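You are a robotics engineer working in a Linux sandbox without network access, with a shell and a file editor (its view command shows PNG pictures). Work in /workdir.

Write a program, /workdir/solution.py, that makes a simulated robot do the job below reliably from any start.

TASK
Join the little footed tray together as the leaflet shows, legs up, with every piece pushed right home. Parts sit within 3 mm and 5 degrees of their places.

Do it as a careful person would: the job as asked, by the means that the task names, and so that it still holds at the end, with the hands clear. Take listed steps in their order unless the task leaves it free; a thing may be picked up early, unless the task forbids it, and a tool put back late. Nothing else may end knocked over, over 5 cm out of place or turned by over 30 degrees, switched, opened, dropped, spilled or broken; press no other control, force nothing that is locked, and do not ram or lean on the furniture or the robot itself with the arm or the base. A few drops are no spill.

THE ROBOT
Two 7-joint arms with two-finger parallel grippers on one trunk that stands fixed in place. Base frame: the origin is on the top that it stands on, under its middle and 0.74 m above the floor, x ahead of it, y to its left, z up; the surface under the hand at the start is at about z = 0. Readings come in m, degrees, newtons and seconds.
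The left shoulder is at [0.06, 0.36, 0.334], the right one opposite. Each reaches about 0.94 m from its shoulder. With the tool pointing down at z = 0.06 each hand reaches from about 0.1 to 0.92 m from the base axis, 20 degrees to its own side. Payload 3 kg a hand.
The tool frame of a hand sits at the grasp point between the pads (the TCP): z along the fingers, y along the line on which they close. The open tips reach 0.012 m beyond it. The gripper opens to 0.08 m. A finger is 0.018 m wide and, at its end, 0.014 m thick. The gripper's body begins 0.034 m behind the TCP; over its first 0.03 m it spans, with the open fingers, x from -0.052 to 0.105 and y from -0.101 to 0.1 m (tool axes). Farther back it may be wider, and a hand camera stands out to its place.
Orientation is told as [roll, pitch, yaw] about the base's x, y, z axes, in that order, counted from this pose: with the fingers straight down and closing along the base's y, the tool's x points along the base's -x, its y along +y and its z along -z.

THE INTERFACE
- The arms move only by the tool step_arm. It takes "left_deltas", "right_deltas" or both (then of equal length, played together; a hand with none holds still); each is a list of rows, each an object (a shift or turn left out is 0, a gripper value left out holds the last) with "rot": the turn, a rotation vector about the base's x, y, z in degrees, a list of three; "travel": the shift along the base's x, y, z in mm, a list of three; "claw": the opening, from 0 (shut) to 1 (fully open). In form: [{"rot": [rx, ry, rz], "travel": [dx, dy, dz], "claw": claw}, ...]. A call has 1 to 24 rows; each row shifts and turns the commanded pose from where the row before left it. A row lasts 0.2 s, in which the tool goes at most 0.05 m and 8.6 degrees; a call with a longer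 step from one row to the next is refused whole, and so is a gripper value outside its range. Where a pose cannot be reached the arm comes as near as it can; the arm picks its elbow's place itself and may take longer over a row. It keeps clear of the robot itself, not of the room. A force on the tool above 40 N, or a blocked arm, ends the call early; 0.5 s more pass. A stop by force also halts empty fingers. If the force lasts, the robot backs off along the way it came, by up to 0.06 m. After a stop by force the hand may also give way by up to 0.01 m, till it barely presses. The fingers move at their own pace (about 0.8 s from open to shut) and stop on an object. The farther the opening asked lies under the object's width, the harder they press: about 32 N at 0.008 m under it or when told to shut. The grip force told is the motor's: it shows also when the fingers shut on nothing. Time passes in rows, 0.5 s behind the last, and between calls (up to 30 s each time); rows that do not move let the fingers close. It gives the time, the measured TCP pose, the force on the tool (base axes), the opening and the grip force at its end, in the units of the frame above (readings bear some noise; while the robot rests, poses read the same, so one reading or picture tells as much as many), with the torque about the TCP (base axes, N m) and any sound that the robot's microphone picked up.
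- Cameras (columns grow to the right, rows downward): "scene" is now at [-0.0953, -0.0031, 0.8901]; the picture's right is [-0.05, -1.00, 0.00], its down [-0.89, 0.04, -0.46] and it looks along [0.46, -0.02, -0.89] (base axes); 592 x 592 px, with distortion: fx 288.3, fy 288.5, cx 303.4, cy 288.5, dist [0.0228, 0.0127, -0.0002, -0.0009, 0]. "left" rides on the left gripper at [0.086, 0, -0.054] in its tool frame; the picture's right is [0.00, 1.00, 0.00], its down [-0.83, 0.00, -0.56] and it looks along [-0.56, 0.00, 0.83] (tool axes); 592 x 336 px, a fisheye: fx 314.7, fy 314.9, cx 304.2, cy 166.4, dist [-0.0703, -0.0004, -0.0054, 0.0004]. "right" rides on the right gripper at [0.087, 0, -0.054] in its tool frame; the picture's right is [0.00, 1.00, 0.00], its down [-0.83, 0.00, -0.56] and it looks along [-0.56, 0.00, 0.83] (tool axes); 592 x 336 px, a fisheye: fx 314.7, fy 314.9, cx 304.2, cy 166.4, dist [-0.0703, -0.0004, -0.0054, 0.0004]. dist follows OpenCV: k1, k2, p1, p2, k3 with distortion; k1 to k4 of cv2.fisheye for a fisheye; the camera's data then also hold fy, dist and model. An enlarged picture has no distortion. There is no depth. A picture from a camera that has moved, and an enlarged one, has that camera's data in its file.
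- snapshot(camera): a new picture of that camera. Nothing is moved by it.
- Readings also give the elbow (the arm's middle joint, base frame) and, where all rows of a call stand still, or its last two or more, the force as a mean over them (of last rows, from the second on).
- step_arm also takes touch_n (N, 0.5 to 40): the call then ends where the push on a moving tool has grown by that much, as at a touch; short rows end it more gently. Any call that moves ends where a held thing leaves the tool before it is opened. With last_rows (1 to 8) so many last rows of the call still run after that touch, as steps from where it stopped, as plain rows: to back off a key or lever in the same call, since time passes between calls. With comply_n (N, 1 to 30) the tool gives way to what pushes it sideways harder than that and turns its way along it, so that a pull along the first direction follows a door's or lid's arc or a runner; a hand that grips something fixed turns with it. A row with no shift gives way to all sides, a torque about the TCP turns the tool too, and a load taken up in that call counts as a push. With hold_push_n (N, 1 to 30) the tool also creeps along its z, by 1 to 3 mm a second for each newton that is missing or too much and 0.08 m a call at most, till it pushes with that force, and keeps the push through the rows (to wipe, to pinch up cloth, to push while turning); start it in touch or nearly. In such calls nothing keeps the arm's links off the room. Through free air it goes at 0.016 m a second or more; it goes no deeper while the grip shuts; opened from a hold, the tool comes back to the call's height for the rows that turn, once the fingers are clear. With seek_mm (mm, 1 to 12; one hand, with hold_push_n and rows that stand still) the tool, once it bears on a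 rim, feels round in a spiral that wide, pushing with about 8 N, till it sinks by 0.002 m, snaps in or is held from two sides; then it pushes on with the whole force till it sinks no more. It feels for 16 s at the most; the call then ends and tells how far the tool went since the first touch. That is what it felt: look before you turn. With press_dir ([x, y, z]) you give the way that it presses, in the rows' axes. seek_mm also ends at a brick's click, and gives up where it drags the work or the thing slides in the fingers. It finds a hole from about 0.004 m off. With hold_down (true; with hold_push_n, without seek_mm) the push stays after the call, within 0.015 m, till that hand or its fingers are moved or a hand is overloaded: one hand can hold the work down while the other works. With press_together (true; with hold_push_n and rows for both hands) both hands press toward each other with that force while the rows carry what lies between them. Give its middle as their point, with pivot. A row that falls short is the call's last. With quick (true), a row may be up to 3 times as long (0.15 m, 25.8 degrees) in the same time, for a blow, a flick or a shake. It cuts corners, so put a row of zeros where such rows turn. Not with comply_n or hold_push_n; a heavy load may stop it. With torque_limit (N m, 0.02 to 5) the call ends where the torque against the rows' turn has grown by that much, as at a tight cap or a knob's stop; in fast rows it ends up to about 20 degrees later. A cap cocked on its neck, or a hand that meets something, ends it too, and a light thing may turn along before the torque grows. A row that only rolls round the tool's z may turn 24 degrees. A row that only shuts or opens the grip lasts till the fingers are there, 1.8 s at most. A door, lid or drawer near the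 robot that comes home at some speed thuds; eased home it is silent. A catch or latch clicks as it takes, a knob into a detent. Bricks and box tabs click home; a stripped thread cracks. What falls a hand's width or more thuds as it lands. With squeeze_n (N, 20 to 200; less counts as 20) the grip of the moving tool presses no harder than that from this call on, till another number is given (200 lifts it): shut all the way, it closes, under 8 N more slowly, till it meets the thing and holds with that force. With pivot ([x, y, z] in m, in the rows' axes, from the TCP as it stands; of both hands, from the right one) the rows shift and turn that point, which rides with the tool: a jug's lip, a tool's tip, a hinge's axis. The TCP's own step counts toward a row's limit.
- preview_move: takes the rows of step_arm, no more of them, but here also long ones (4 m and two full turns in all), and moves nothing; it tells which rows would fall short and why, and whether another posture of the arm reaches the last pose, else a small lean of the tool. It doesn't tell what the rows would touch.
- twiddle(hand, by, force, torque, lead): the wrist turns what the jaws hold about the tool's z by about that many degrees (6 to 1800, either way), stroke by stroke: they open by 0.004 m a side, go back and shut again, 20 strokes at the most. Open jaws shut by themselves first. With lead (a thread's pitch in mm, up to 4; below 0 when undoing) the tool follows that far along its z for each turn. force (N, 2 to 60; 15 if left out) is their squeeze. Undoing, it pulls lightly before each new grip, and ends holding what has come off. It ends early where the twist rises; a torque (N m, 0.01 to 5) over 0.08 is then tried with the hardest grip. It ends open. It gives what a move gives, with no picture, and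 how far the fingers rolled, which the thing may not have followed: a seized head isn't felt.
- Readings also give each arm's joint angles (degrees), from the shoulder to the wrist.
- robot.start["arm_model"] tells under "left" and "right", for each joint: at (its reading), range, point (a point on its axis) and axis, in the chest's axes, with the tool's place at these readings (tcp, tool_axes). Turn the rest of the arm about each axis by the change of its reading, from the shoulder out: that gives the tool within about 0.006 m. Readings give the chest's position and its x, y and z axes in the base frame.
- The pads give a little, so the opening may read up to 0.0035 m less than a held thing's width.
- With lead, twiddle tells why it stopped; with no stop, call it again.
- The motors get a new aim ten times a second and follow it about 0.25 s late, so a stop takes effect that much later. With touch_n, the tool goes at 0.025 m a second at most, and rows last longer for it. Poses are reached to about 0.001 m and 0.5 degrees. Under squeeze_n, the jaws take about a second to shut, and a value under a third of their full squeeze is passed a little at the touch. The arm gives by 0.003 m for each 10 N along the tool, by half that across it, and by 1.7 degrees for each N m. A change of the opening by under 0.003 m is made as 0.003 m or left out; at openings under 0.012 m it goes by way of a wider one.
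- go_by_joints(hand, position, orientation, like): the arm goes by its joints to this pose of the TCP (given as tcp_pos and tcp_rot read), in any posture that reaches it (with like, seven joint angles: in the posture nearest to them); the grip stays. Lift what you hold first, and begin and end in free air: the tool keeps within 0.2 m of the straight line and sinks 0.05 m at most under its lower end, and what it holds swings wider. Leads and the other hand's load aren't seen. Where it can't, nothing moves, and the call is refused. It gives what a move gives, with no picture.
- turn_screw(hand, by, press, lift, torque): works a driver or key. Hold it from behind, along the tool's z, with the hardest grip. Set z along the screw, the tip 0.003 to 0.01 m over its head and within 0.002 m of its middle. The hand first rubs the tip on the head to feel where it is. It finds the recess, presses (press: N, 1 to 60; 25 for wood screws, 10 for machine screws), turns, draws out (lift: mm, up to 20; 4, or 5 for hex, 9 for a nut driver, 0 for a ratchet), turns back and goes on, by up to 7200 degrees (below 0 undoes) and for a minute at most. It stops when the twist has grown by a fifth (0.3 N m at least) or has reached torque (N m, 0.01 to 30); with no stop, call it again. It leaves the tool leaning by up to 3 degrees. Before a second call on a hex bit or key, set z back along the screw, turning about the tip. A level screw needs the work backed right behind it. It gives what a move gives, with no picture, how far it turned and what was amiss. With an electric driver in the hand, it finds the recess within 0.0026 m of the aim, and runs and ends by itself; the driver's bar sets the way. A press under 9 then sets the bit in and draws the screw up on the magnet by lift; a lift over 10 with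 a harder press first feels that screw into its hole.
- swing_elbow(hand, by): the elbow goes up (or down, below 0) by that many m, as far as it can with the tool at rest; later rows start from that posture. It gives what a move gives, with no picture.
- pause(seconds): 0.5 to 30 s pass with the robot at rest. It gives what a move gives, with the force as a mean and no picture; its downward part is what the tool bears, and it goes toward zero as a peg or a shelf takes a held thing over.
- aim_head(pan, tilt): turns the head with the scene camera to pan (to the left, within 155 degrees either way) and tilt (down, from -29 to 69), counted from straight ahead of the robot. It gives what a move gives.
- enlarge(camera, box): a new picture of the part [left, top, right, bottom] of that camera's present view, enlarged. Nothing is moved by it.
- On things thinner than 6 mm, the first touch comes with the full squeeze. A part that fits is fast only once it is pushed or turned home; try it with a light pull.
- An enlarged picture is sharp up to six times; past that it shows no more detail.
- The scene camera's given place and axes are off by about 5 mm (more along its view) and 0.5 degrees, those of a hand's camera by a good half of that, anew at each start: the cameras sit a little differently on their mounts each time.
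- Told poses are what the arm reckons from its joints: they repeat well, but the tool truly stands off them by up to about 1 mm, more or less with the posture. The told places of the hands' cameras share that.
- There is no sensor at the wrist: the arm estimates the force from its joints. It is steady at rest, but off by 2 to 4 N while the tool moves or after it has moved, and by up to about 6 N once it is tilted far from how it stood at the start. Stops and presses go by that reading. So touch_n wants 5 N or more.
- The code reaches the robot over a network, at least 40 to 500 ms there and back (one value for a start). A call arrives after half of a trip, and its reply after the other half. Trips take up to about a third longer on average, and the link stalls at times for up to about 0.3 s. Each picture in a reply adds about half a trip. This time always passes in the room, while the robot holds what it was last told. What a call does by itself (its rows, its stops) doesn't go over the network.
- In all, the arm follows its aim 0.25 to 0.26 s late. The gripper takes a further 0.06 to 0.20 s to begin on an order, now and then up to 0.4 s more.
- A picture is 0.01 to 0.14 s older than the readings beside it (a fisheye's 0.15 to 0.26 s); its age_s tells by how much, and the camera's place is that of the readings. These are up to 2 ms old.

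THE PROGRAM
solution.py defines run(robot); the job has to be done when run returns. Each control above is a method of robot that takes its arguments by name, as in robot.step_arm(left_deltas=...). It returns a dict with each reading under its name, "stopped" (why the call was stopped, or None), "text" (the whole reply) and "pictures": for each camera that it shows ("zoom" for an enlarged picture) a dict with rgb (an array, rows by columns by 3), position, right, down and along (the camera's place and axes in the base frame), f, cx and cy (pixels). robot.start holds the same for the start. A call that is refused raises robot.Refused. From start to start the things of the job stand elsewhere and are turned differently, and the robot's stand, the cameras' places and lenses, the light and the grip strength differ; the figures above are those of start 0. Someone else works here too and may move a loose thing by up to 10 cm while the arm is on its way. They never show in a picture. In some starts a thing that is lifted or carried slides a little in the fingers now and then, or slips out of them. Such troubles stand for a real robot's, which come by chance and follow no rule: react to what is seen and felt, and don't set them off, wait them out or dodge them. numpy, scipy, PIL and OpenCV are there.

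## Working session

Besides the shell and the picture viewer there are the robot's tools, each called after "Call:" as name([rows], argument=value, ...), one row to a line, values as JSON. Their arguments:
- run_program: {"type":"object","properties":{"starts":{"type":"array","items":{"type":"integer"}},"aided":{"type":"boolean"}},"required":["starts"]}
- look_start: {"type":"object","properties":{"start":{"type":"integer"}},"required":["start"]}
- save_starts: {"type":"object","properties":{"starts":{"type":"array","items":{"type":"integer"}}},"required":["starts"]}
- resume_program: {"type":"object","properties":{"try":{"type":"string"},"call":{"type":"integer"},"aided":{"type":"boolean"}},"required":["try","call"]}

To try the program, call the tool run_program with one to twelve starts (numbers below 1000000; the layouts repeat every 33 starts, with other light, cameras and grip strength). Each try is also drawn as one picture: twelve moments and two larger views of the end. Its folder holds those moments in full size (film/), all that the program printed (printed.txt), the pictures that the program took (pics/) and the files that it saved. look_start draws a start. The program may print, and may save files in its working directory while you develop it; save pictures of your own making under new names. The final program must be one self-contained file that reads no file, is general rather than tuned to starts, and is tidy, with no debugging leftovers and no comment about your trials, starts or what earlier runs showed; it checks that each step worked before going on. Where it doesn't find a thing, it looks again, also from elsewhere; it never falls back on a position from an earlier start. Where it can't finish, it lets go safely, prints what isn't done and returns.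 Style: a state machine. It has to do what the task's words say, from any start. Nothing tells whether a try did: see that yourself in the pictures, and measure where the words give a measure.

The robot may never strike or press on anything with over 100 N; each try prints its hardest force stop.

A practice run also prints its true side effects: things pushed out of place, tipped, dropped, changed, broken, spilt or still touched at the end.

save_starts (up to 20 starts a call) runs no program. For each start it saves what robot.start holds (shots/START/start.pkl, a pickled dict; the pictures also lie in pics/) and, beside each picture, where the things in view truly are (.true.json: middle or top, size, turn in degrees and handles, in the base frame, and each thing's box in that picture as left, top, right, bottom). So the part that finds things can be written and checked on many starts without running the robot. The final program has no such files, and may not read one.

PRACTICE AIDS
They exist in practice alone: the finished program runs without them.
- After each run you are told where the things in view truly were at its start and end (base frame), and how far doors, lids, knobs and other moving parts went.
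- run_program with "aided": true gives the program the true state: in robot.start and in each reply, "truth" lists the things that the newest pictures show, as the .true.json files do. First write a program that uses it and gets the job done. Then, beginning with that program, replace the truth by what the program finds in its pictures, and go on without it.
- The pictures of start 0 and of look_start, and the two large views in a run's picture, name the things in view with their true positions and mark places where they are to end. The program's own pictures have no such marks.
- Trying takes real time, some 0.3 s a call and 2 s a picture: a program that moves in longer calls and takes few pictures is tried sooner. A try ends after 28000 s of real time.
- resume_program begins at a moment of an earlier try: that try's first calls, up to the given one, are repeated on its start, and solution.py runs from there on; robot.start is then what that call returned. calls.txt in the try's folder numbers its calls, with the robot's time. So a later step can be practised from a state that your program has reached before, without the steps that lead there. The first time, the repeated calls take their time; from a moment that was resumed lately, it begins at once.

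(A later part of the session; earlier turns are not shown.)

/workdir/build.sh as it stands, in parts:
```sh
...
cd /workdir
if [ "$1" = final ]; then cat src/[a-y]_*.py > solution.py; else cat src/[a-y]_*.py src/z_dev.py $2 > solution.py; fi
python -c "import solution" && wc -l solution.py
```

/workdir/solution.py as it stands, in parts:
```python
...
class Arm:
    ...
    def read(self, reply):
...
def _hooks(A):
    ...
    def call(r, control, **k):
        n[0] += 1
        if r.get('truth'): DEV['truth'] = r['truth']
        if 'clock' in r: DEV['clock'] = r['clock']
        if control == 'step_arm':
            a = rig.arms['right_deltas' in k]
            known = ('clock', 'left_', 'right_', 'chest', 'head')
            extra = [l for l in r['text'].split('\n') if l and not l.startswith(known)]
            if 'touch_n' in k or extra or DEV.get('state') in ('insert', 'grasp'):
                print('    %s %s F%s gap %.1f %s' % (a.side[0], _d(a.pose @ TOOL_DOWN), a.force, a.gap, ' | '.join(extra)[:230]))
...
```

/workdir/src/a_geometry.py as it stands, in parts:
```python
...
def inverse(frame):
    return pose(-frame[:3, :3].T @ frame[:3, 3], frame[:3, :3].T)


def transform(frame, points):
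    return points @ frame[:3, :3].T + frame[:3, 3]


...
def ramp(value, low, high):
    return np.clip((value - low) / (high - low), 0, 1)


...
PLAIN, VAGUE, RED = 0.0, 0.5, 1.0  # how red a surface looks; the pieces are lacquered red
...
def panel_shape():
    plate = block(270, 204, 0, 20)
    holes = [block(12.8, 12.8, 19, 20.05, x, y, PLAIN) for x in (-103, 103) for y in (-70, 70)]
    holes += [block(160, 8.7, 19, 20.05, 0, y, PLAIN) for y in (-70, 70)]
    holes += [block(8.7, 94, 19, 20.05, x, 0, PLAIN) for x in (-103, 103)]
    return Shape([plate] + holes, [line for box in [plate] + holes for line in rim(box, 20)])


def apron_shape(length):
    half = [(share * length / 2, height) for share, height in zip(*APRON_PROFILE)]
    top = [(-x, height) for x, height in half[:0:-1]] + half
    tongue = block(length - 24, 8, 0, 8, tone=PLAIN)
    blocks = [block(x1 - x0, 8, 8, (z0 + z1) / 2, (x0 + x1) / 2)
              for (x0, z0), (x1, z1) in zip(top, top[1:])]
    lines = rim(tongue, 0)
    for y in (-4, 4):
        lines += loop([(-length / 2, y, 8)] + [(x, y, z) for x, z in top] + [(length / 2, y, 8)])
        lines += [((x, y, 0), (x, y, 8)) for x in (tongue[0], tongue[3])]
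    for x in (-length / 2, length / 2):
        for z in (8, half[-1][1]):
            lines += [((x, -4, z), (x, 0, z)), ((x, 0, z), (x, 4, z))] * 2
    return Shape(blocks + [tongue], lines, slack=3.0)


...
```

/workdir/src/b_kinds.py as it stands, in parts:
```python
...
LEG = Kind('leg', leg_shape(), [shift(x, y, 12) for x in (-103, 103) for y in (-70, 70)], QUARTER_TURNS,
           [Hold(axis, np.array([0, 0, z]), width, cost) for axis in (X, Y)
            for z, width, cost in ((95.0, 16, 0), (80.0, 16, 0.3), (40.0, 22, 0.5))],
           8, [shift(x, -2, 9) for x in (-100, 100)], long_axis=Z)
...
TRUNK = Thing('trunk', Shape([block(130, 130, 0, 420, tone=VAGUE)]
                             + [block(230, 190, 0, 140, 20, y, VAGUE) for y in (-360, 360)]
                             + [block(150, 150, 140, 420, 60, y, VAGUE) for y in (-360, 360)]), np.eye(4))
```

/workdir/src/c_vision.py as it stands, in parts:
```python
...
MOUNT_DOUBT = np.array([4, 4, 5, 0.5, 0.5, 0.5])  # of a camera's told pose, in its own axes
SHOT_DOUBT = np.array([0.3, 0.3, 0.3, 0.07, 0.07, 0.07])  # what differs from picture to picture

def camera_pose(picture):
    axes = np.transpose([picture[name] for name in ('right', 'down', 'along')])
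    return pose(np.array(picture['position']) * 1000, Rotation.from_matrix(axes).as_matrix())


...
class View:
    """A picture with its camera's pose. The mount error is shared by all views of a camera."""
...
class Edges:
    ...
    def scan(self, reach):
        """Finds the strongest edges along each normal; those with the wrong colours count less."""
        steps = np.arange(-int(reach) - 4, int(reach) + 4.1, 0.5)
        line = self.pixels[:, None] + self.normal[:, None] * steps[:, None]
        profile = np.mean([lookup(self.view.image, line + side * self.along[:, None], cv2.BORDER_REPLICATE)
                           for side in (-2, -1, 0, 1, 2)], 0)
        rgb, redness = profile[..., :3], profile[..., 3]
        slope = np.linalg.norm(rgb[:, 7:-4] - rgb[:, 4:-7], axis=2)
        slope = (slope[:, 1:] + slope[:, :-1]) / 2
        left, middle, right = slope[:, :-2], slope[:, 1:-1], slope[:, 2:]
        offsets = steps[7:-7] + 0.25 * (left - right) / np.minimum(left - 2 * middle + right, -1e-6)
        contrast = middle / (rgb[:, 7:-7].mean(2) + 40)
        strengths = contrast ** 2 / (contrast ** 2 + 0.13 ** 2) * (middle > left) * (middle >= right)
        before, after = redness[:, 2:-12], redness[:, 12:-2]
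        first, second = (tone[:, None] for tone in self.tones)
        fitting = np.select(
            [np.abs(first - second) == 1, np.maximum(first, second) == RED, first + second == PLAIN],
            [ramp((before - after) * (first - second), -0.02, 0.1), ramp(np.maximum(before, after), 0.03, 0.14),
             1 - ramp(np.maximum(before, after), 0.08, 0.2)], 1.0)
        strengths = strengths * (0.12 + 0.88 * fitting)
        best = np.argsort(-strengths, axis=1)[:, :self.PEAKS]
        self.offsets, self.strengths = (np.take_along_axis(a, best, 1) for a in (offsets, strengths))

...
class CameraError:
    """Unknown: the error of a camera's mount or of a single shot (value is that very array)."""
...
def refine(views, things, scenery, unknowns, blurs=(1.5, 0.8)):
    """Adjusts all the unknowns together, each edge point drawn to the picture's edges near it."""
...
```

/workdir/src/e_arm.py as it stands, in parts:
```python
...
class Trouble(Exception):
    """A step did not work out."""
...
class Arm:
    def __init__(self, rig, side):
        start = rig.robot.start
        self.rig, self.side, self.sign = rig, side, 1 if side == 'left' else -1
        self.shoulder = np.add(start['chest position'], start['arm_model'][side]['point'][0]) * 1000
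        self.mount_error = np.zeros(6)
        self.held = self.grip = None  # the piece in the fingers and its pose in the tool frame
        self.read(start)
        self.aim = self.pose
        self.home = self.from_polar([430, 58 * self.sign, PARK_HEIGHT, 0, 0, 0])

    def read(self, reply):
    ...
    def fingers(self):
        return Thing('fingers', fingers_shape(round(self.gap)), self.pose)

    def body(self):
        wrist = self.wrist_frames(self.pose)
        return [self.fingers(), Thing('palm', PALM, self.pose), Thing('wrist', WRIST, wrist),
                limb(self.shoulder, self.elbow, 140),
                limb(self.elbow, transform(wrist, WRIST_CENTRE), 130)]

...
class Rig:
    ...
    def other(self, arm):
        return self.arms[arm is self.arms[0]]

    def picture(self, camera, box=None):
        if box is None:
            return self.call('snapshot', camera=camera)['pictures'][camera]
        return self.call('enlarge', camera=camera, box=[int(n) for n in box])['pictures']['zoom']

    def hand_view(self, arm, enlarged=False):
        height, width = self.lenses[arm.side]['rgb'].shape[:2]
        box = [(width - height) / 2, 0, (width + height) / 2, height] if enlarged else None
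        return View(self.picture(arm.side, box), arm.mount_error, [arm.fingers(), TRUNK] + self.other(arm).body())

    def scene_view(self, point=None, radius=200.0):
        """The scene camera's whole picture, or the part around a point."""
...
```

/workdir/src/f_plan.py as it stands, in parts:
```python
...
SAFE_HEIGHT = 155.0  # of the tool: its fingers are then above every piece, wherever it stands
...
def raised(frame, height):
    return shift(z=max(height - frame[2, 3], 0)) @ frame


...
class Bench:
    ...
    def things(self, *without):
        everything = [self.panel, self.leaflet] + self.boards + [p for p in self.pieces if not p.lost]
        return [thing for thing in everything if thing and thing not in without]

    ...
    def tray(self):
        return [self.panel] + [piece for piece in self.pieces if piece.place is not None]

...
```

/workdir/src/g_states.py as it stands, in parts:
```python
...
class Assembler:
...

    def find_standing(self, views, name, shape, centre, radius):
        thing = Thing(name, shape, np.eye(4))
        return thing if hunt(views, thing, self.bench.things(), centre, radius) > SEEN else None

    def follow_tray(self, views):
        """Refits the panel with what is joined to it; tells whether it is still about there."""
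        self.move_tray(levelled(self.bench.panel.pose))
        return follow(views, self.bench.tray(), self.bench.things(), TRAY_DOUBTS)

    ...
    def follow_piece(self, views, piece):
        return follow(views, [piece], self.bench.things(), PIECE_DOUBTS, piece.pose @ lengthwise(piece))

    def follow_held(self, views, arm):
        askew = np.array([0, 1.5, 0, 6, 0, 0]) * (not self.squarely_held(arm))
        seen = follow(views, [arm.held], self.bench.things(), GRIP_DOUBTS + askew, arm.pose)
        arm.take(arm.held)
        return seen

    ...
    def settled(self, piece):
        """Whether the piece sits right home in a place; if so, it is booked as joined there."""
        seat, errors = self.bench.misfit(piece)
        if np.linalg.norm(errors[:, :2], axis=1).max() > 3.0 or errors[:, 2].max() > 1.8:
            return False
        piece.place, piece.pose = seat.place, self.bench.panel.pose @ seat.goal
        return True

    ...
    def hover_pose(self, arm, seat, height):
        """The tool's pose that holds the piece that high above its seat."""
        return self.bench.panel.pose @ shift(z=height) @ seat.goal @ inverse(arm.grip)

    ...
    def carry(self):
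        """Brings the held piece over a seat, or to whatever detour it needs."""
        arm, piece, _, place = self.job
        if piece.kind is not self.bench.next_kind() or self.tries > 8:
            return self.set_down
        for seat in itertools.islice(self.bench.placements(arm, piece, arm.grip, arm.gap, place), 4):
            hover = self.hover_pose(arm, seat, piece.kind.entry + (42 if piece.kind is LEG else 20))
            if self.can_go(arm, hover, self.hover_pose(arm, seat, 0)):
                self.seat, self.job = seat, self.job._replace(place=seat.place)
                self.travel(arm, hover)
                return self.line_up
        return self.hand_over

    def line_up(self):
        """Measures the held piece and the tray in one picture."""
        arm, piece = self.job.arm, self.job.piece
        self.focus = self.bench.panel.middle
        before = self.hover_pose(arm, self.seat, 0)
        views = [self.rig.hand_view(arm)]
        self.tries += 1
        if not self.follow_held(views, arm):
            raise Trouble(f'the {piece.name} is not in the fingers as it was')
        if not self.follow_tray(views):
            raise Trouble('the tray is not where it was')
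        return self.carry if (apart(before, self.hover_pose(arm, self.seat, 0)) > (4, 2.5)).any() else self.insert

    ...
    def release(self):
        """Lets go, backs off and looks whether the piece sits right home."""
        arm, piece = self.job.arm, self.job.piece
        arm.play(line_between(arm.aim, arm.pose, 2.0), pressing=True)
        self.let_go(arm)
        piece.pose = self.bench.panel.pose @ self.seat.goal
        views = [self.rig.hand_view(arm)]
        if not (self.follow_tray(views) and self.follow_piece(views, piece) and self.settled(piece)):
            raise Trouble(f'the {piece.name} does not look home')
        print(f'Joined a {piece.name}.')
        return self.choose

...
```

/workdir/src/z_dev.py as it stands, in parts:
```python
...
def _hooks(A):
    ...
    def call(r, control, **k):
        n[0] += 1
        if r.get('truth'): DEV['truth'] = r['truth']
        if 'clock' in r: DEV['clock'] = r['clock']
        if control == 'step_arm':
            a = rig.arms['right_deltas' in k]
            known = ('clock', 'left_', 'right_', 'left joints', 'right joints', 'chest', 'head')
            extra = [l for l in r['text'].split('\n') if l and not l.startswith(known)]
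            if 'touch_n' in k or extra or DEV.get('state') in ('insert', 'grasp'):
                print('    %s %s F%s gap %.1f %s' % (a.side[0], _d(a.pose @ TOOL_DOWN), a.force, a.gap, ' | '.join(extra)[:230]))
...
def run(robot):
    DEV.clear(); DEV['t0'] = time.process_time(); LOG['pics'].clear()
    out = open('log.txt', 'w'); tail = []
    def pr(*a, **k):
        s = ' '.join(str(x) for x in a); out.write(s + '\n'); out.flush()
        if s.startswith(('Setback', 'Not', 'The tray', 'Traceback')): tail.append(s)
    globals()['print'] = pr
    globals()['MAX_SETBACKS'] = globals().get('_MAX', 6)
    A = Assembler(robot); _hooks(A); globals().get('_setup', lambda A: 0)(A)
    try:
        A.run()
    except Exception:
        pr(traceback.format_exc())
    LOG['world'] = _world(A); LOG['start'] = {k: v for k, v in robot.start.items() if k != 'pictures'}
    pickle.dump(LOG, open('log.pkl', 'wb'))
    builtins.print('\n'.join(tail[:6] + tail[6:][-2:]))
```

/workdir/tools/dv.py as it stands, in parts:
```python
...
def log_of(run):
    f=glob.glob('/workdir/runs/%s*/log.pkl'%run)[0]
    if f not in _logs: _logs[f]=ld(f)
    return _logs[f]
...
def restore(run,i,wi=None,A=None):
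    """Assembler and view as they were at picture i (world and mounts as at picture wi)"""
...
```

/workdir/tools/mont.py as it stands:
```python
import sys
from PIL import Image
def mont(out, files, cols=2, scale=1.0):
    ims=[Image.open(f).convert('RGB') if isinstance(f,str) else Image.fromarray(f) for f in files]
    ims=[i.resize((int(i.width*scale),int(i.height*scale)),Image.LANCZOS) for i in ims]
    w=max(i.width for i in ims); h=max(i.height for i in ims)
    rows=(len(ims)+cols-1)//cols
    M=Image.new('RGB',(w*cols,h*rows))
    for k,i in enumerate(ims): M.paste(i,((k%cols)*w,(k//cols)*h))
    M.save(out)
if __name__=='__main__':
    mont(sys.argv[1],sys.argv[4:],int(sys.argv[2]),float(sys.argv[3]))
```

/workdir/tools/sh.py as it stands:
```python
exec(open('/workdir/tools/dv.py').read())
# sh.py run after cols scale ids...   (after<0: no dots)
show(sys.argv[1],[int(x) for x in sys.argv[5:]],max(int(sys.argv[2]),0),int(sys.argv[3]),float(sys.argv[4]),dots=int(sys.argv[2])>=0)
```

```bash
cd /workdir && cat t6.py; cat t7.py; head -120 runs/014_start0/log.txt
```

```text
exec(open('/workdir/tools/dv.py').read())
A,_=restore('014',7); vs=[restore('014',i,A=A)[1] for i in range(1,8)]
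A.calibrate(vs); print([a.mount_error for a in A.rig.arms],A.rig.scene_error)
for t in A.bench.things(): print(t.name,desc(t.pose))
for v in vs: print(v.shot_error)
b=A.bench
for bd in b.boards:
    bd.shape=BOARD; b.pieces+=[Piece(k,bd.pose@w) for k in LEAFLET_ORDER for w in k.shelf]
_tr=track
def track(views, things, scenery, doubt, frame=None):
    t = things[0]; f = shift(*t.middle) if frame is None else frame; p = t.pose
    q = _tr(views, things, scenery, doubt, frame)
    print('   track', t.name, 'q %.2f' % q, difference(np.eye(4), inverse(f) @ t.pose @ inverse(p) @ f), 'sd', doubt[0]); return q
for p in b.pieces[:5]: A.follow_piece(vs[1:4],p)
_,v8=restore('014',8,A=A); A.follow_piece([v8],b.pieces[0]); A.follow_tray([v8]); i1=draw(v8,b.things(),scale=1.7)
Tg=pose(np.array([635.1,-365.6,29.3]),Rotation.from_euler('xyz',[.2,-.2,91],degrees=True).as_matrix())@TOOL_DOWN
g=inverse(Tg)@b.pieces[0].pose
_,v=restore('014',11,A=A); a=A.rig.arms[1]; a.grip=g; a.held.pose=a.pose@g; print(desc(g)); A.job=Job(a,a.held,Grasp(0,0,LONG_APRON.holds[0],0),0)
A.follow_held([v],a); A.follow_tray([v])
mont('view/a.png',[i1,draw(v,b.things(),scale=1.7)],1,1)
def fing(v,a):
    im=cv2.resize(np.clip(v.image[...,:3],0,255).astype(np.uint8),None,fx=4,fy=4,interpolation=cv2.INTER_CUBIC)
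    for b_ in [block(18,14,-12,12,0,s*(a.gap+14)/2) for s in (-1,1)]:
        for p,q in wireframe(b_):
            u=(v.project(transform(a.pose,np.array([p,q],float)))+.5)*4-.5
            cv2.line(im,tuple((u[0]*16).astype(int)),tuple((u[1]*16).astype(int)),(0,255,0),1,cv2.LINE_AA,4)
    return im
i2=fing(v,a)[1000:1536,900:2300]
_,v8=restore('014',8,A=A); i1=fing(v8,a)[1000:1536,600:2600]
_,v7=restore('014',4,A=A); i3=fing(v7,a)[1500:2368:2,::2]
mont('view/a.png',[i1,i2,i3],1,0.85)
exec(open('/workdir/tools/dv.py').read())
L=log_of('014')
for i,e in enumerate(L['pics'][:40]):
    if e['camera']=='scene': continue
    T=e['arms'][e['camera']=='right'][0]
    print(i,e['camera'][0],e['box'] is None,desc(inverse(T)@camera_pose(e['picture'])),'   tool',desc(T@TOOL_DOWN))
s=ld('shots/0/start.pkl')
for h in ('left','right'): print(h,desc(inverse(tool_of(s,h))@camera_pose(s['pictures'][h])))
print({k:v for k,v in ld('runs/007_start0/g0.pkl').items() if k not in('pictures','state')})
[survey] t=0 cpu=0 
    l [287.8 725.2 419.2] [-0.2  0.2 58. ] F[-1.3  0.8 -1.4] gap 80.0 left joints allow a turn about the tool's z of: [260.0, -120.0]
    l [288.2 724.9 419.2] [-0.1  0.2 58. ] F[-0.9  0.6 -1.3] gap 80.0 left joints allow a turn about the tool's z of: [260.0, -120.0]
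    r [ 287.9 -724.5  420.2] [ -0.1   0.1 -58. ] F[-1.9 -0.9 -2.3] gap 80.0 right joints allow a turn about the tool's z of: [120.0, -260.0]
   pic 0 scene
   hunt panel q 0.53 [526.9 -61.6   9.2] [ 0. -0. 89.] 0.9s
   pic 1 scene
   hunt board q 0.79 [ 573.3 -351.6   62.3] [ 0.2  0.1 91.3] 1.5s
   hunt board q 0.78 [551.1 252.2  61. ] [ 0.2  0.3 83.7] 1.4s
   hunt leaflet q 0.63 [188.2  43.2 131.1] [-0.2 -0.1 95.2] 1.1s
    r [ 498.6 -206.6  299.8] [  0.3   0.  -75. ] F[ 0.2 -2.4 -0.3] gap 80.0 right joints allow a turn about the tool's z of: [30.0, -300.0]
   pic 2 right
    r [ 462.9 -482.9  300.1] [-0.1  0.  60.2] F[-0.3 -1.2 -1.3] gap 80.0 right joints allow a turn about the tool's z of: [200.0, -180.0]
   pic 3 right
    r [ 683.4 -312.9  300. ] [  -0.     0.1 -165. ] F[-0.9 -1.8 -1.5] gap 80.0 right joints allow a turn about the tool's z of: [320.0, -20.0]
   pic 4 right
    r [ 425.  -676.2  386.4] [ 0.1 -0.3 10.7] F[ 0.4 -3.  -2.7] gap 80.0 right joints allow a turn about the tool's z of: [170.0, -200.0]
    r [ 288.3 -724.6  419.2] [  0.1  -0.1 -57.8] F[ 2.2 -1.8 -0.8] gap 80.0 right joints allow a turn about the tool's z of: [120.0, -260.0]
    l [441.2 125.  298.8] [ 0.   0.2 59.9] F[0.1 2.5 0.7] gap 80.0 left joints allow a turn about the tool's z of: [310.0, -70.0]
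   pic 5 left
    l [477.2 401.1 299.2] [ -0.    0.2 -75.1] F[-0.1  0.6  0.3] gap 80.0 left joints allow a turn about the tool's z of: [170.0, -240.0]
   pic 6 left
    l [661.4 216.7 299.3] [  0.   -0.2 165.1] F[-1.1  1.7 -1.4] gap 80.0 left joints allow a turn about the tool's z of: [20.0, -330.0]
   pic 7 left
   mounts [[-1.52, -0.52, -0.85, -0.2, 0.32, -0.09], [-1.74, 4.45, 6.06, -0.3, 0.09, -0.09], [-0.47, -5.34, -1.59, 0.01, -0.02, 0.19]]
   track leaflet q 0.64 [ 5.4  1.1  0.1  0.1 -0.  -0.4] sd 6.0
   track long apron q 0.80 [-0.   0.1  0.3  0.1 -0.1 -0. ] sd 0.8
   track long apron q 0.80 [-0.   0.1  0.3  0.1 -0.1 -0. ] sd 3.0
   track short apron q 0.78 [-0.  -0.1  0.2  0.2 -0.1  0. ] sd 0.8
   track short apron q 0.78 [-0.  -0.1  0.2  0.3 -0.1  0. ] sd 3.0
   track leg q 0.75 [-1.1  0.2  0.2  0.4  0.2 -0.1] sd 0.8
   track leg q 0.75 [-1.2  0.2  0.1  1.   0.1 -0.1] sd 3.0
   track leg q 0.75 [-1.   0.3 -0.   0.2  0.1 -0.2] sd 0.8
   track leg q 0.75 [-1.1  0.3 -0.   0.4  0.1 -0.2] sd 3.0
   track stretcher q 0.81 [ 0.1  0.2  0.3 -0.  -0.1  0. ] sd 0.8
   track stretcher q 0.81 [ 0.1  0.2  0.3 -0.2 -0.1  0. ] sd 3.0
   hunt foot runner q 0.81 [ 410.7 -355.     4.4] [ -0.9  -0.  -95.8] 2.6s
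   track long apron q 0.75 [-0.1  0.1  0.4 -0.1  0.1 -0. ] sd 0.8
   track long apron q 0.75 [-0.1  0.1  0.5 -0.2  0.1 -0. ] sd 3.0
   track short apron q 0.74 [-0.1 -0.2  0.   0.  -0.  -0. ] sd 0.8
   track short apron q 0.74 [-0.1 -0.2  0.   0.  -0.  -0. ] sd 3.0
   track leg q 0.64 [-1.4  0.3  0.2  0.4 -0.2 -0. ] sd 0.8
   track leg q 0.65 [-1.5  0.2  0.2  1.3 -0.1  0. ] sd 3.0
   track leg q 0.66 [-1.2  0.2 -0.1 -0.5 -0.2 -0.1] sd 0.8
   track leg q 0.66 [-1.4  0.1 -0.1 -1.2 -0.2 -0. ] sd 3.0
   track stretcher q 0.74 [-0.   0.2  0.1 -0.1 -0.   0. ] sd 0.8
   track stretcher q 0.74 [-0.   0.2  0.1 -0.4 -0.   0. ] sd 3.0
   hunt foot runner q 0.78 [415.1 305.9  10.2] [-19.1  -1.8  77.9] 2.5s
[choose] t=56 cpu=15 
    l [436.5 659.8 388.2] [ -0.2  -0.3 -10.6] F[0.4 1.8 0.3] gap 80.0 left joints allow a turn about the tool's z of: [200.0, -160.0]
    l [288.2 724.7 420.5] [ 0.  -0.1 58. ] F[0.2 0.8 1. ] gap 80.0 left joints allow a turn about the tool's z of: [260.0, -120.0]
[approach] t=74 cpu=15 right long apron cost 0.00 open 28 place 0
    r [ 634.7 -365.2  155.3] [ 0.2 -0.2 91. ] F[-0.7 -0.6 -1.1] gap 80.0 right joints allow a turn about the tool's z of: [250.0, -120.0]
   pic 8 right
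   track long apron q 0.53 [ 0.2 -0.9  0.2  0.1 -0.1  0. ] sd 0.8
   track long apron q 0.53 [ 0.5 -0.8 -0.3  0.5 -0.3  0. ] sd 3.0
[grasp] t=79 cpu=15 
    r [ 635.3 -365.5  155.4] [ 0.2 -0.2 91. ] F[-1.1 -1.1 -0.9] gap 27.6 right joints allow a turn about the tool's z of: [250.0, -120.0]
    r [ 635.2 -365.6   29.3] [ 0.2 -0.2 91. ] F[ 0.1  0.5 -0.2] gap 27.6 right joints allow a turn about the tool's z of: [250.0, -150.0]
    r [ 635.1 -365.6   29.3] [ 0.2 -0.2 91. ] F[ 0.8  0.8 -0.1] gap 8.0 right joints allow a turn about the tool's z of: [250.0, -150.0]
    r [ 635.5 -366.3   49.7] [ 0.2 -0.2 91. ] F[-1.5 -1.5 -1.8] gap 8.0 right joints allow a turn about the tool's z of: [250.0, -150.0]
[carry] t=91 cpu=15 
    r [603.5 -78.1  61.1] [-0.1 -0.3 88.7] F[-0.6 -3.5 -1.5] gap 8.0 right joints allow a turn about the tool's z of: [210.0, -180.0]
[line_up] t=96 cpu=15 
   pic 9 right
   track long apron q 0.69 [-0.7 -0.8  0.3 -0.1  0.1 -0.3] sd 0.6
   track long apron q 0.73 [ 0.4 -0.8  1.1 -0.2  3.  -0.3] sd 5.0
   track panel q 0.27 [ 1.  -0.6 -1.2 -0.2 -0.2 -0.2] sd 2.0
Setback: the tray is not where it was.
[recover] t=96 cpu=15 
[carry] t=96 cpu=15 
    r [602.7 -78.4  63.8] [-0.1 -0.3 88.7] F[-0.1 -0.5 -2.1] gap 8.0 right joints allow a turn about the tool's z of: [210.0, -180.0]
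[line_up] t=98 cpu=15 
   pic 10 right
   track long apron q 0.76 [ 0.2 -0.1  0.  -0.   0.   0. ] sd 0.6
   track long apron q 0.75 [ 1.2 -0.   0.9 -0.   2.6  0. ] sd 5.0
   track panel q 0.26 [ 0.9 -0.6 -1.3 -0.2 -0.2 -0.1] sd 2.0
Setback: the tray is not where it was.
[recover] t=98 cpu=15 
[carry] t=98 cpu=15 
    r [602.7 -78.5  63.9] [-0.1 -0.3 88.7] F[ 0.  -0.4 -2.2] gap 8.0 right joints allow a turn about the tool's z of: [210.0, -180.0]
[line_up] t=100 cpu=15 
   pic 11 right
   track long apron q 0.75 [ 0.  -0.  -0.2  0.   0.2  0.2] sd 0.6
   track long apron q 0.75 [ 1.1  0.   1.1 -0.   2.9  0. ] sd 5.0
   track panel q 0.28 [ 0.9 -0.6 -1.2 -0.1 -0.2 -0.1] sd 2.0
Setback: the tray is not where it was.
[recover] t=100 cpu=15 
[carry] t=100 cpu=15 
    r [602.7 -78.5  63.9] [-0.1 -0.3 88.7] F[ 0.  -0.5 -2.2] gap 8.0 right joints allow a turn about the tool's z of: [210.0, -180.0]
[line_up] t=103 cpu=15 
   pic 12 right
   track long apron q 0.76 [ 0.1 -0.1 -0.2 -0.   0.2 -0. ] sd 0.6
   track long apron q 0.75 [ 0.9 -0.   1.2 -0.   2.4 -0.2] sd 5.0
   track panel q 0.28 [ 0.9 -0.6 -1.2 -0.1 -0.2 -0.1] sd 2.0
Setback: the tray is not where it was.
[recover] t=103 cpu=15 
[carry] t=103 cpu=15 
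    r [602.7 -78.3  63.7] [-0.1 -0.8 88.7] F[-0.5 -0.3 -2.9] gap 8.0 right joints allow a turn about the tool's z of: [210.0, -180.0]
[line_up] t=105 cpu=15 
   pic 13 right
   track long apron q 0.72 [ 0.1  0.1 -0.2 -0.   0.1 -0. ] sd 0.6
   track long apron q 0.74 [ 0.8  0.1  1.  -0.   1.9 -0.1] sd 5.0
   track panel q 0.29 [ 0.9 -0.4 -1.2 -0.2 -0.2 -0.1] sd 2.0
Setback: the tray is not where it was.
[recover] t=105 cpu=16 
[carry] t=105 cpu=16 
    r [602.7 -78.3  63.7] [-0.1 -0.8 88.7] F[-0.5 -0.4 -2.9] gap 8.0 right joints allow a turn about the tool's z of: [210.0, -180.0]
[line_up] t=107 cpu=16 
   pic 14 right
   track long apron q 0.72 [ 0.2 -0.  -0.2 -0.   0.1  0. ] sd 0.6
   track long apron q 0.73 [ 0.8  0.1  1.5 -0.   2.  -0.1] sd 5.0
   track panel q 0.28 [ 0.9 -0.5 -1.2 -0.2 -0.2 -0.1] sd 2.0
Setback: the tray is not where it was.
[recover] t=107 cpu=16 
[carry] t=107 cpu=16 
    r [602.7 -78.3  63.7] [-0.1 -0.8 88.7] F[-0.4 -0.4 -2.8] gap 8.0 right joints allow a turn about the tool's z of: [210.0, -180.0]
[line_up] t=109 cpu=16 
   pic 15 right
   track long apron q 0.75 [ 0.  -0.  -0.  -0.   0.1  0. ] sd 0.6
```

```bash
cd /workdir && python t7.py | head -50; python tools/sh.py 014 1 2 1.0 0 2 8 9
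```

```text
2 r False [ 86.4   0.8 -53.2] rpy [-34.18  -0.01  90.02]    tool [ 498.6 -206.6  299.8] rpy [  0.3   0.  -75. ]
3 r False [ 86.5  -0.4 -53.3] rpy [-34.19   0.01  90.1 ]    tool [ 462.9 -482.9  300.1] rpy [-0.1  0.  60.2]
4 r False [ 87.8   0.3 -53.1] rpy [-34.15   0.01  90.01]    tool [ 683.4 -312.9  300. ] rpy [  -0.     0.1 -165. ]
5 l False [ 85.9  -0.2 -54.7] rpy [-34.26   0.01  90.01]    tool [441.2 125.  298.8] rpy [ 0.   0.2 59.9]
6 l False [ 86.1   0.4 -54.9] rpy [-34.17  -0.02  89.96]    tool [477.2 401.1 299.2] rpy [ -0.    0.2 -75.1]
7 l False [ 86.5  -0.2 -54.5] rpy [-34.21  -0.05  90.01]    tool [661.4 216.7 299.3] rpy [  0.   -0.2 165.1]
8 r True [ 87.8  -0.7 -53. ] rpy [-34.26  -0.03  90.06]    tool [ 634.7 -365.2  155.3] rpy [ 0.2 -0.2 91. ]
9 r True [ 87.1  -0.6 -53.3] rpy [-34.18  -0.06  90.03]    tool [603.5 -78.1  61.1] rpy [-0.1 -0.3 88.7]
10 r True [ 87.3  -0.6 -53.2] rpy [-34.21  -0.04  90.  ]    tool [602.7 -78.4  63.8] rpy [-0.1 -0.3 88.7]
11 r True [ 87.2  -0.6 -53.2] rpy [-34.21  -0.05  90.  ]    tool [602.7 -78.5  63.9] rpy [-0.1 -0.3 88.7]
12 r True [ 87.2  -0.7 -53.2] rpy [-34.21  -0.05  90.  ]    tool [602.7 -78.5  63.9] rpy [-0.1 -0.3 88.7]
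13 r True [ 87.3  -0.6 -53.1] rpy [-34.2   -0.06  90.  ]    tool [602.7 -78.3  63.7] rpy [-0.1 -0.8 88.7]
14 r True [ 87.4  -0.6 -53.1] rpy [-34.2   -0.06  90.  ]    tool [602.7 -78.3  63.7] rpy [-0.1 -0.8 88.7]
15 r True [ 87.4  -0.6 -53.1] rpy [-34.2   -0.06  90.  ]    tool [602.7 -78.3  63.7] rpy [-0.1 -0.8 88.7]
16 r True [ 87.4  -0.6 -53.1] rpy [-34.2   -0.06  90.  ]    tool [602.7 -78.3  63.7] rpy [-0.1 -0.8 88.7]
17 r True [ 87.2  -0.8 -53.3] rpy [-34.19   0.    89.99]    tool [602.1 -77.7  63.2] rpy [-0.2 -1.3 88.7]
18 r False [ 87.3  -0.4 -52.9] rpy [-34.2   -0.03  90.01]    tool [ 750.2 -206.1  313.6] rpy [ -0.1  -0.1 120. ]
19 r False [ 86.4  -0.5 -53.2] rpy [-34.28  -0.03  90.03]    tool [ 544.3 -150.3  313.8] rpy [ 0.1 -0.2 30. ]
20 r False [ 86.4   0.3 -53.2] rpy [-34.18   0.04  89.97]    tool [599.9  55.5 313.7] rpy [ -0.1  -0.1 -60.1]
21 l True [ 86.7   0.2 -54.8] rpy [-34.19   0.06  90.01]    tool [615.8 261.4 155.6] rpy [ -0.1   0.  -96.3]
22 l True [ 86.2   0.6 -54.8] rpy [-34.25   0.04  90.05]    tool [464.4 -46.6  61.9] rpy [  0.1   0.  -91.2]
23 l True [ 86.3   0.3 -54.4] rpy [-34.27   0.05  90.05]    tool [463.7 -46.1  64.6] rpy [  0.1  -0.5 -91.2]
24 l True [ 86.2   0.3 -54.5] rpy [-34.17   0.05  90.05]    tool [463.7 -46.1  64.6] rpy [  0.1  -0.6 -91.2]
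25 l True [ 86.2   0.3 -54.5] rpy [-34.17   0.05  90.05]    tool [463.7 -46.1  64.6] rpy [  0.1  -0.6 -91.2]
26 l True [ 86.2   0.3 -54.5] rpy [-34.16   0.05  90.05]    tool [463.7 -46.1  64.6] rpy [  0.1  -0.6 -91.2]
27 l True [ 86.2   0.3 -54.5] rpy [-34.16   0.05  90.05]    tool [463.7 -46.1  64.6] rpy [  0.1  -0.6 -91.2]
28 l True [ 86.1   0.6 -54.5] rpy [-34.25   0.03  90.04]    tool [464.  -46.1  65.3] rpy [  0.1  -1.  -91.2]
29 l True [ 86.1   0.6 -54.4] rpy [-34.24   0.03  90.04]    tool [463.1 -44.9  65.2] rpy [  0.1  -1.  -91.2]
30 l True [ 86.4   0.1 -54.6] rpy [-34.23   0.06  90.04]    tool [460.7 -42.2  63.8] rpy [ -0.4  -0.5 -91.2]
31 r False [ 86.    0.2 -53.3] rpy [-34.2    0.01  90.03]    tool [269.7  24.9 314.2] rpy [ -0.1  -0.1 -30.3]
32 r False [ 87.1  -0.6 -53.1] rpy [-34.23  -0.07  90.01]    tool [ 400.2 -200.6  314.2] rpy [ 0.2 -0.2 89.5]
33 r False [ 87.1   0.9 -53.4] rpy [-34.14   0.02  90.05]    tool [506.9  56.2 314.3] rpy [   0.    -0.2 -134.9]
34 r True [ 87.3  -0.5 -53.3] rpy [-34.25  -0.06  89.99]    tool [675.1 -88.5 156.1] rpy [-0.2 -0.2 88.9]
35 r False [ 87.4  -0.3 -53.1] rpy [-34.17  -0.04  90.06]    tool [ 750.8 -206.6  313.5] rpy [  0.   -0.1 120. ]
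36 r False [ 86.5  -0.7 -53.4] rpy [-34.24   0.04  89.97]    tool [ 545.5 -150.5  313.8] rpy [-0.1 -0.2 29.8]
37 r False [ 86.5   0.4 -53.4] rpy [-34.25   0.03  90.  ]    tool [600.7  55.  313.4] rpy [  0.    0.2 -60.1]
38 l True [ 86.3   0.3 -54.5] rpy [-34.25  -0.01  89.96]    tool [401.5 -36.5 155.4] rpy [ -0.2  -0.2 -90.8]
39 r False [ 86.2   0.1 -53.3] rpy [-34.22   0.02  90.05]    tool [269.5  25.6 314.6] rpy [  0.1  -0.1 -30.5]
left [ 85.8  -0.2 -54.4] rpy [-34.24  -0.01  90.03]
right [ 86.5  -0.3 -53.1] rpy [-34.27   0.01  90.07]
{'stopped': None, 'text': 'taken', 'taken': ''}
```

View /workdir/view/a.png

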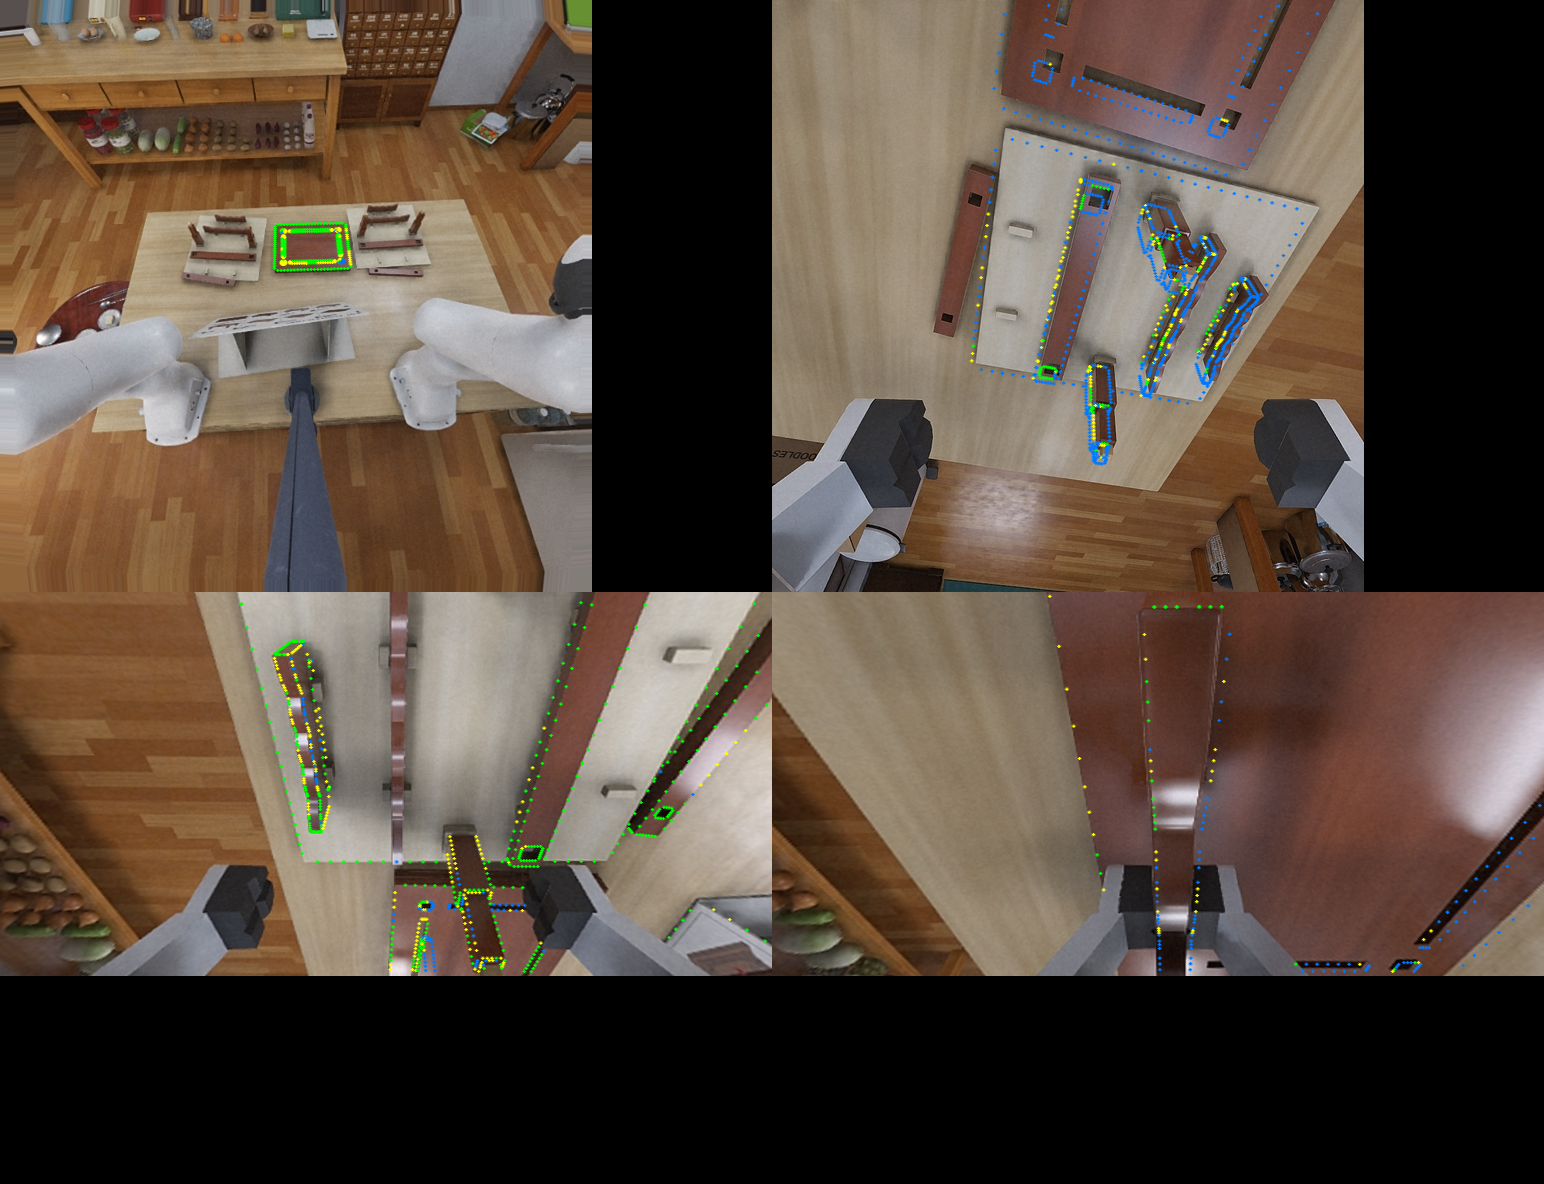

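```bash
cd /workdir && cat > t8.py <<'E'
exec(open('/workdir/tools/dv.py').read())
L=log_of('014')
ims=[]
for i in (9,22):
    A,v=restore('014',i)
    im=np.clip(v.image[...,:3]*1.6,0,255).astype(np.uint8)[0:380,320:520]
    ims.append(cv2.resize(im,None,fx=3,fy=3,interpolation=cv2.INTER_CUBIC))
mont('view/a.png',ims,2,1)
E
python t8.py; tail -3 runs/014_start0/calls.txt; head -20 runs/014_start0/calls.txt; cut -d' ' -f1-20 runs/014_start0/calls.txt | awk '{print $2,$3,$4}' | grep -o -E 'step_arm|snapshot|enlarge|preview_move' | sort | uniq -c; ls -la --time-style=full-iso runs/013_start1/calls.txt runs/013_start14/calls.txt runs/013_start1/solution.py runs/013_start14/solution.py; ls runs/014_start0/pics | wc -l
```

```text
407 964.8 s enlarge
408 985.7 s step_arm
409 987.6 s step_arm
1 5.5 s step_arm
2 6.6 s step_arm
3 10.6 s step_arm
4 10.9 s snapshot
5 12.2 s enlarge
6 16.6 s preview_move
7 20.9 s step_arm
8 21.1 s enlarge
9 21.5 s preview_move
10 26.3 s step_arm
11 26.5 s enlarge
12 26.9 s preview_move
13 31.7 s step_arm
14 31.9 s enlarge
15 37.6 s step_arm
16 40.7 s step_arm
17 40.9 s preview_move
18 45.5 s step_arm
19 45.8 s enlarge
20 46.2 s preview_move
     85 enlarge
    111 preview_move
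     24 snapshot
    189 step_arm
-rw-r--r-- 1 agent agent   555 1970-01-01 00:00:00.000000000 +0000 runs/013_start1/calls.txt
-rw-r--r-- 1 agent agent 47807 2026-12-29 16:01:45.426641169 +0000 runs/013_start1/solution.py
-rw-r--r-- 1 agent agent   320 1970-01-01 00:00:00.000000000 +0000 runs/013_start14/calls.txt
-rw-r--r-- 1 agent agent 47807 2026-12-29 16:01:41.991927954 +0000 runs/013_start14/solution.py
224
```

View /workdir/view/a.png

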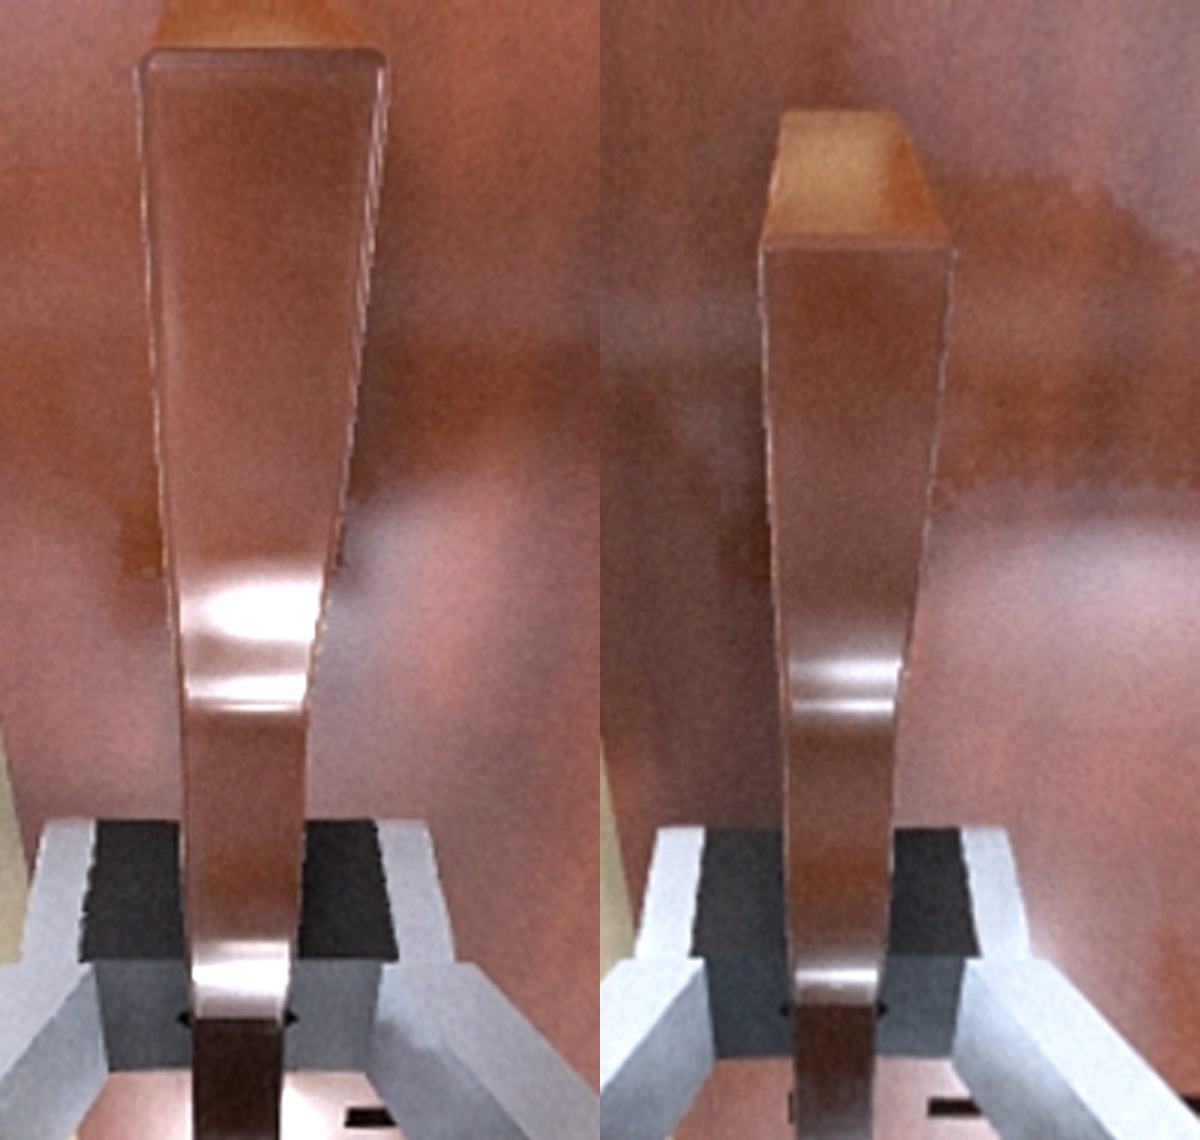

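```bash
cd /workdir && python - <<'E'
import re
def sub(f,a,b,n=1):
    s=open(f).read(); assert s.count(a)>=1,(f,a); open(f,'w').write(s.replace(a,b) if n==0 else s.replace(a,b,n))
f='src/a_geometry.py'
sub(f,"x, y, PLAIN) for x in (-103, 103) for y in (-70, 70)]","x, y, VAGUE) for x in (-103, 103) for y in (-70, 70)]")
sub(f,"0, y, PLAIN) for y in (-70, 70)]","0, y, VAGUE) for y in (-70, 70)]")
sub(f,"x, 0, PLAIN) for x in (-103, 103)]","x, 0, VAGUE) for x in (-103, 103)]")
sub(f,"    for y in (-4, 4):\n        lines += loop","    for y in (-3.8, 3.8):\n        lines += loop")
f='src/c_vision.py'
sub(f,"SHOT_DOUBT = np.array([0.3, 0.3, 0.3, 0.07, 0.07, 0.07])","SHOT_DOUBT = np.array([0.5, 0.5, 0.5, 0.07, 0.07, 0.07])")
sub(f,"ramp((before - after) * (first - second), -0.02, 0.1)","ramp((before - after) * (first - second), -0.03, 0.08)")
f='src/e_arm.py'
sub(f,"""        self.read(start)
        self.aim = self.pose
""","""        self.read(start)
        self.aim = self.pose
        self.camera = (inverse(self.pose) @ camera_pose(start['pictures'][side]))[:3, 3]
""")
sub(f,"""        return View(self.picture(arm.side, box), arm.mount_error, [arm.fingers(), TRUNK] + self.other(arm).body())
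""","""        self.call('pause', seconds=0.5)
        view = View(self.picture(arm.side, box), arm.mount_error, [arm.fingers(), TRUNK] + self.other(arm).body())
        view.told[:3, 3] = transform(arm.pose, arm.camera)  # keeps the camera rigid with the tool's reading
        return view
""")
f='src/g_states.py'
sub(f,"hover = self.hover_pose(arm, seat, piece.kind.entry + (42 if piece.kind is LEG else 20))","hover = raised(self.hover_pose(arm, seat, piece.kind.entry + 20), SAFE_HEIGHT)")
sub(f,"""        views = [self.rig.hand_view(arm)]
        self.tries += 1
        if not self.follow_held(views, arm):
            raise Trouble(f'the {piece.name} is not in the fingers as it was')
        if not self.follow_tray(views):
            raise Trouble('the tray is not where it was')
""","""        views = [self.rig.hand_view(arm)]
        self.tries += 1
        if not self.follow_tray(views):
            raise Trouble('the tray is not where it was')
        if not self.follow_held(views + [self.tray_view()], arm):
            raise Trouble(f'the {piece.name} is not in the fingers as it was')
""")
sub(f,"""    def find_standing(""","""    def tray_view(self):
        \"\"\"The scene camera's close view of the tray, aligned to it.\"\"\"
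        view = self.rig.scene_view(self.bench.panel.middle + 70 * Z, 190)
        refine([view], self.bench.tray(), self.bench.things(), [CameraError(view.shot_error, (1.5, 1.5, 1.5, 0.02, 0.02, 0.1))], (2.5, 1.5, 0.8))
        return view

    def find_standing(""")
sub(f,"""        if not (self.follow_tray(views) and self.follow_piece(views, piece) and self.settled(piece)):""","""        if not (self.follow_tray(views) and self.follow_piece(views + [self.tray_view()], piece) and self.settled(piece)):""")
f='src/z_dev.py'
sub(f,"known = ('clock', 'left_', 'right_', 'left joints', 'right joints', 'chest', 'head')","known = ('clock', 'left_', 'right_', 'chest', 'head')")
sub(f,"if l and not l.startswith(known)]","if l and not l.startswith(known) and 'joints allow a turn' not in l]")
E
sed -i 's/A.rig.picture=lambda \*a:e\[.picture.\]/A.rig.picture=lambda *a:e["picture"]; A.rig.call=lambda *a,**k:None/' tools/dv.py
sed -i 's/def __init__(s,start): s.start=dict(start,pictures=.*/def __init__(s,start): s.start=start if "pictures" in start else dict(start,pictures=ld("\/workdir\/shots\/0\/start.pkl")["pictures"])/' tools/dv.py
sed -i "s/LOG\['start'\] = {k: v for k, v in robot.start.items() if k != 'pictures'}/LOG['start'] = dict(robot.start)/" src/z_dev.py
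sed -i '/^def fing/,$d' t6.py; python t6.py; ./build.sh
```

```text
[array([-1.37,  1.06, -3.93, -0.22,  0.33, -0.04]), array([-1.06,  5.09,  3.73, -0.37,  0.05, -0.03])] [ 0.05 -4.15 -4.1   0.12 -0.06  0.27]
panel [533.1 -62.2   0. ] rpy [-0.    0.   88.78]
leaflet [187.6  43.4  -0.4] rpy [-0.18 -0.1  95.22]
board [ 578.1 -352.9   -0. ] rpy [-0.02 -0.   91.01]
board [558.4 253.1  -0. ] rpy [-0.01 -0.   83.63]
[ 0.   -0.06 -0.04  0.   -0.    0.01]
[ 0.04  0.14  0.29 -0.03 -0.1  -0.05]
[-0.12 -0.2  -0.24  0.05  0.06  0.03]
[ 0.06  0.13 -0.01 -0.03  0.04  0.02]
[-0.01  0.12 -0.1  -0.    0.07  0.07]
[ 0.21 -0.33 -0.06 -0.01 -0.03 -0.07]
[-0.23  0.22  0.12  0.   -0.03 -0.01]
   track long apron q 0.81 [-0.03  0.04  0.26  0.1  -0.08 -0.02] sd 0.8
   track long apron q 0.81 [-0.03  0.05  0.26  0.16 -0.09 -0.02] sd 3.0
   track short apron q 0.78 [-0.02 -0.07  0.12  0.19 -0.03  0.03] sd 0.8
   track short apron q 0.78 [-0.02 -0.06  0.12  0.29 -0.05  0.03] sd 3.0
   track leg q 0.76 [-0.4   0.14  0.2   0.46  0.15 -0.12] sd 0.8
   track leg q 0.76 [-0.43  0.12  0.18  1.14  0.13 -0.13] sd 3.0
   track leg q 0.75 [-0.44  0.25 -0.05  0.15  0.17 -0.19] sd 0.8
   track leg q 0.75 [-0.47  0.27 -0.03  0.39  0.19 -0.21] sd 3.0
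   track stretcher q 0.81 [ 0.05  0.14  0.15 -0.04 -0.03  0.03] sd 0.8
   track stretcher q 0.81 [ 0.05  0.13  0.16 -0.24 -0.03  0.04] sd 3.0
   track long apron q 0.58 [ 0.42 -0.54  0.54 -0.04 -0.16 -0.03] sd 0.8
   track long apron q 0.58 [ 0.13 -0.75  0.78 -0.89 -0.26 -0.04] sd 3.0
   track panel q 0.77 [ 0.41  0.42  0.43 -0.02  0.02  0.09] sd 0.8
   track panel q 0.77 [ 0.44  0.49  0.48 -0.01  0.06  0.11] sd 5.0
[-14.1   1.3  20.6] rpy [ 179.84    0.05 -179.96]
   track long apron q 0.74 [-0.45 -1.28  0.2  -0.12  0.04 -0.02] sd 0.6
   track long apron q 0.73 [ 0.97 -1.29  0.56 -0.25  3.07 -0.27] sd 5.0
   track panel q 0.92 [-0.13 -0.43  0.83 -0.09 -0.02 -0.08] sd 0.8
   track panel q 0.93 [-0.14 -0.81  1.02 -0.09 -0.12 -0.2 ] sd 5.0
1713 solution.py
```

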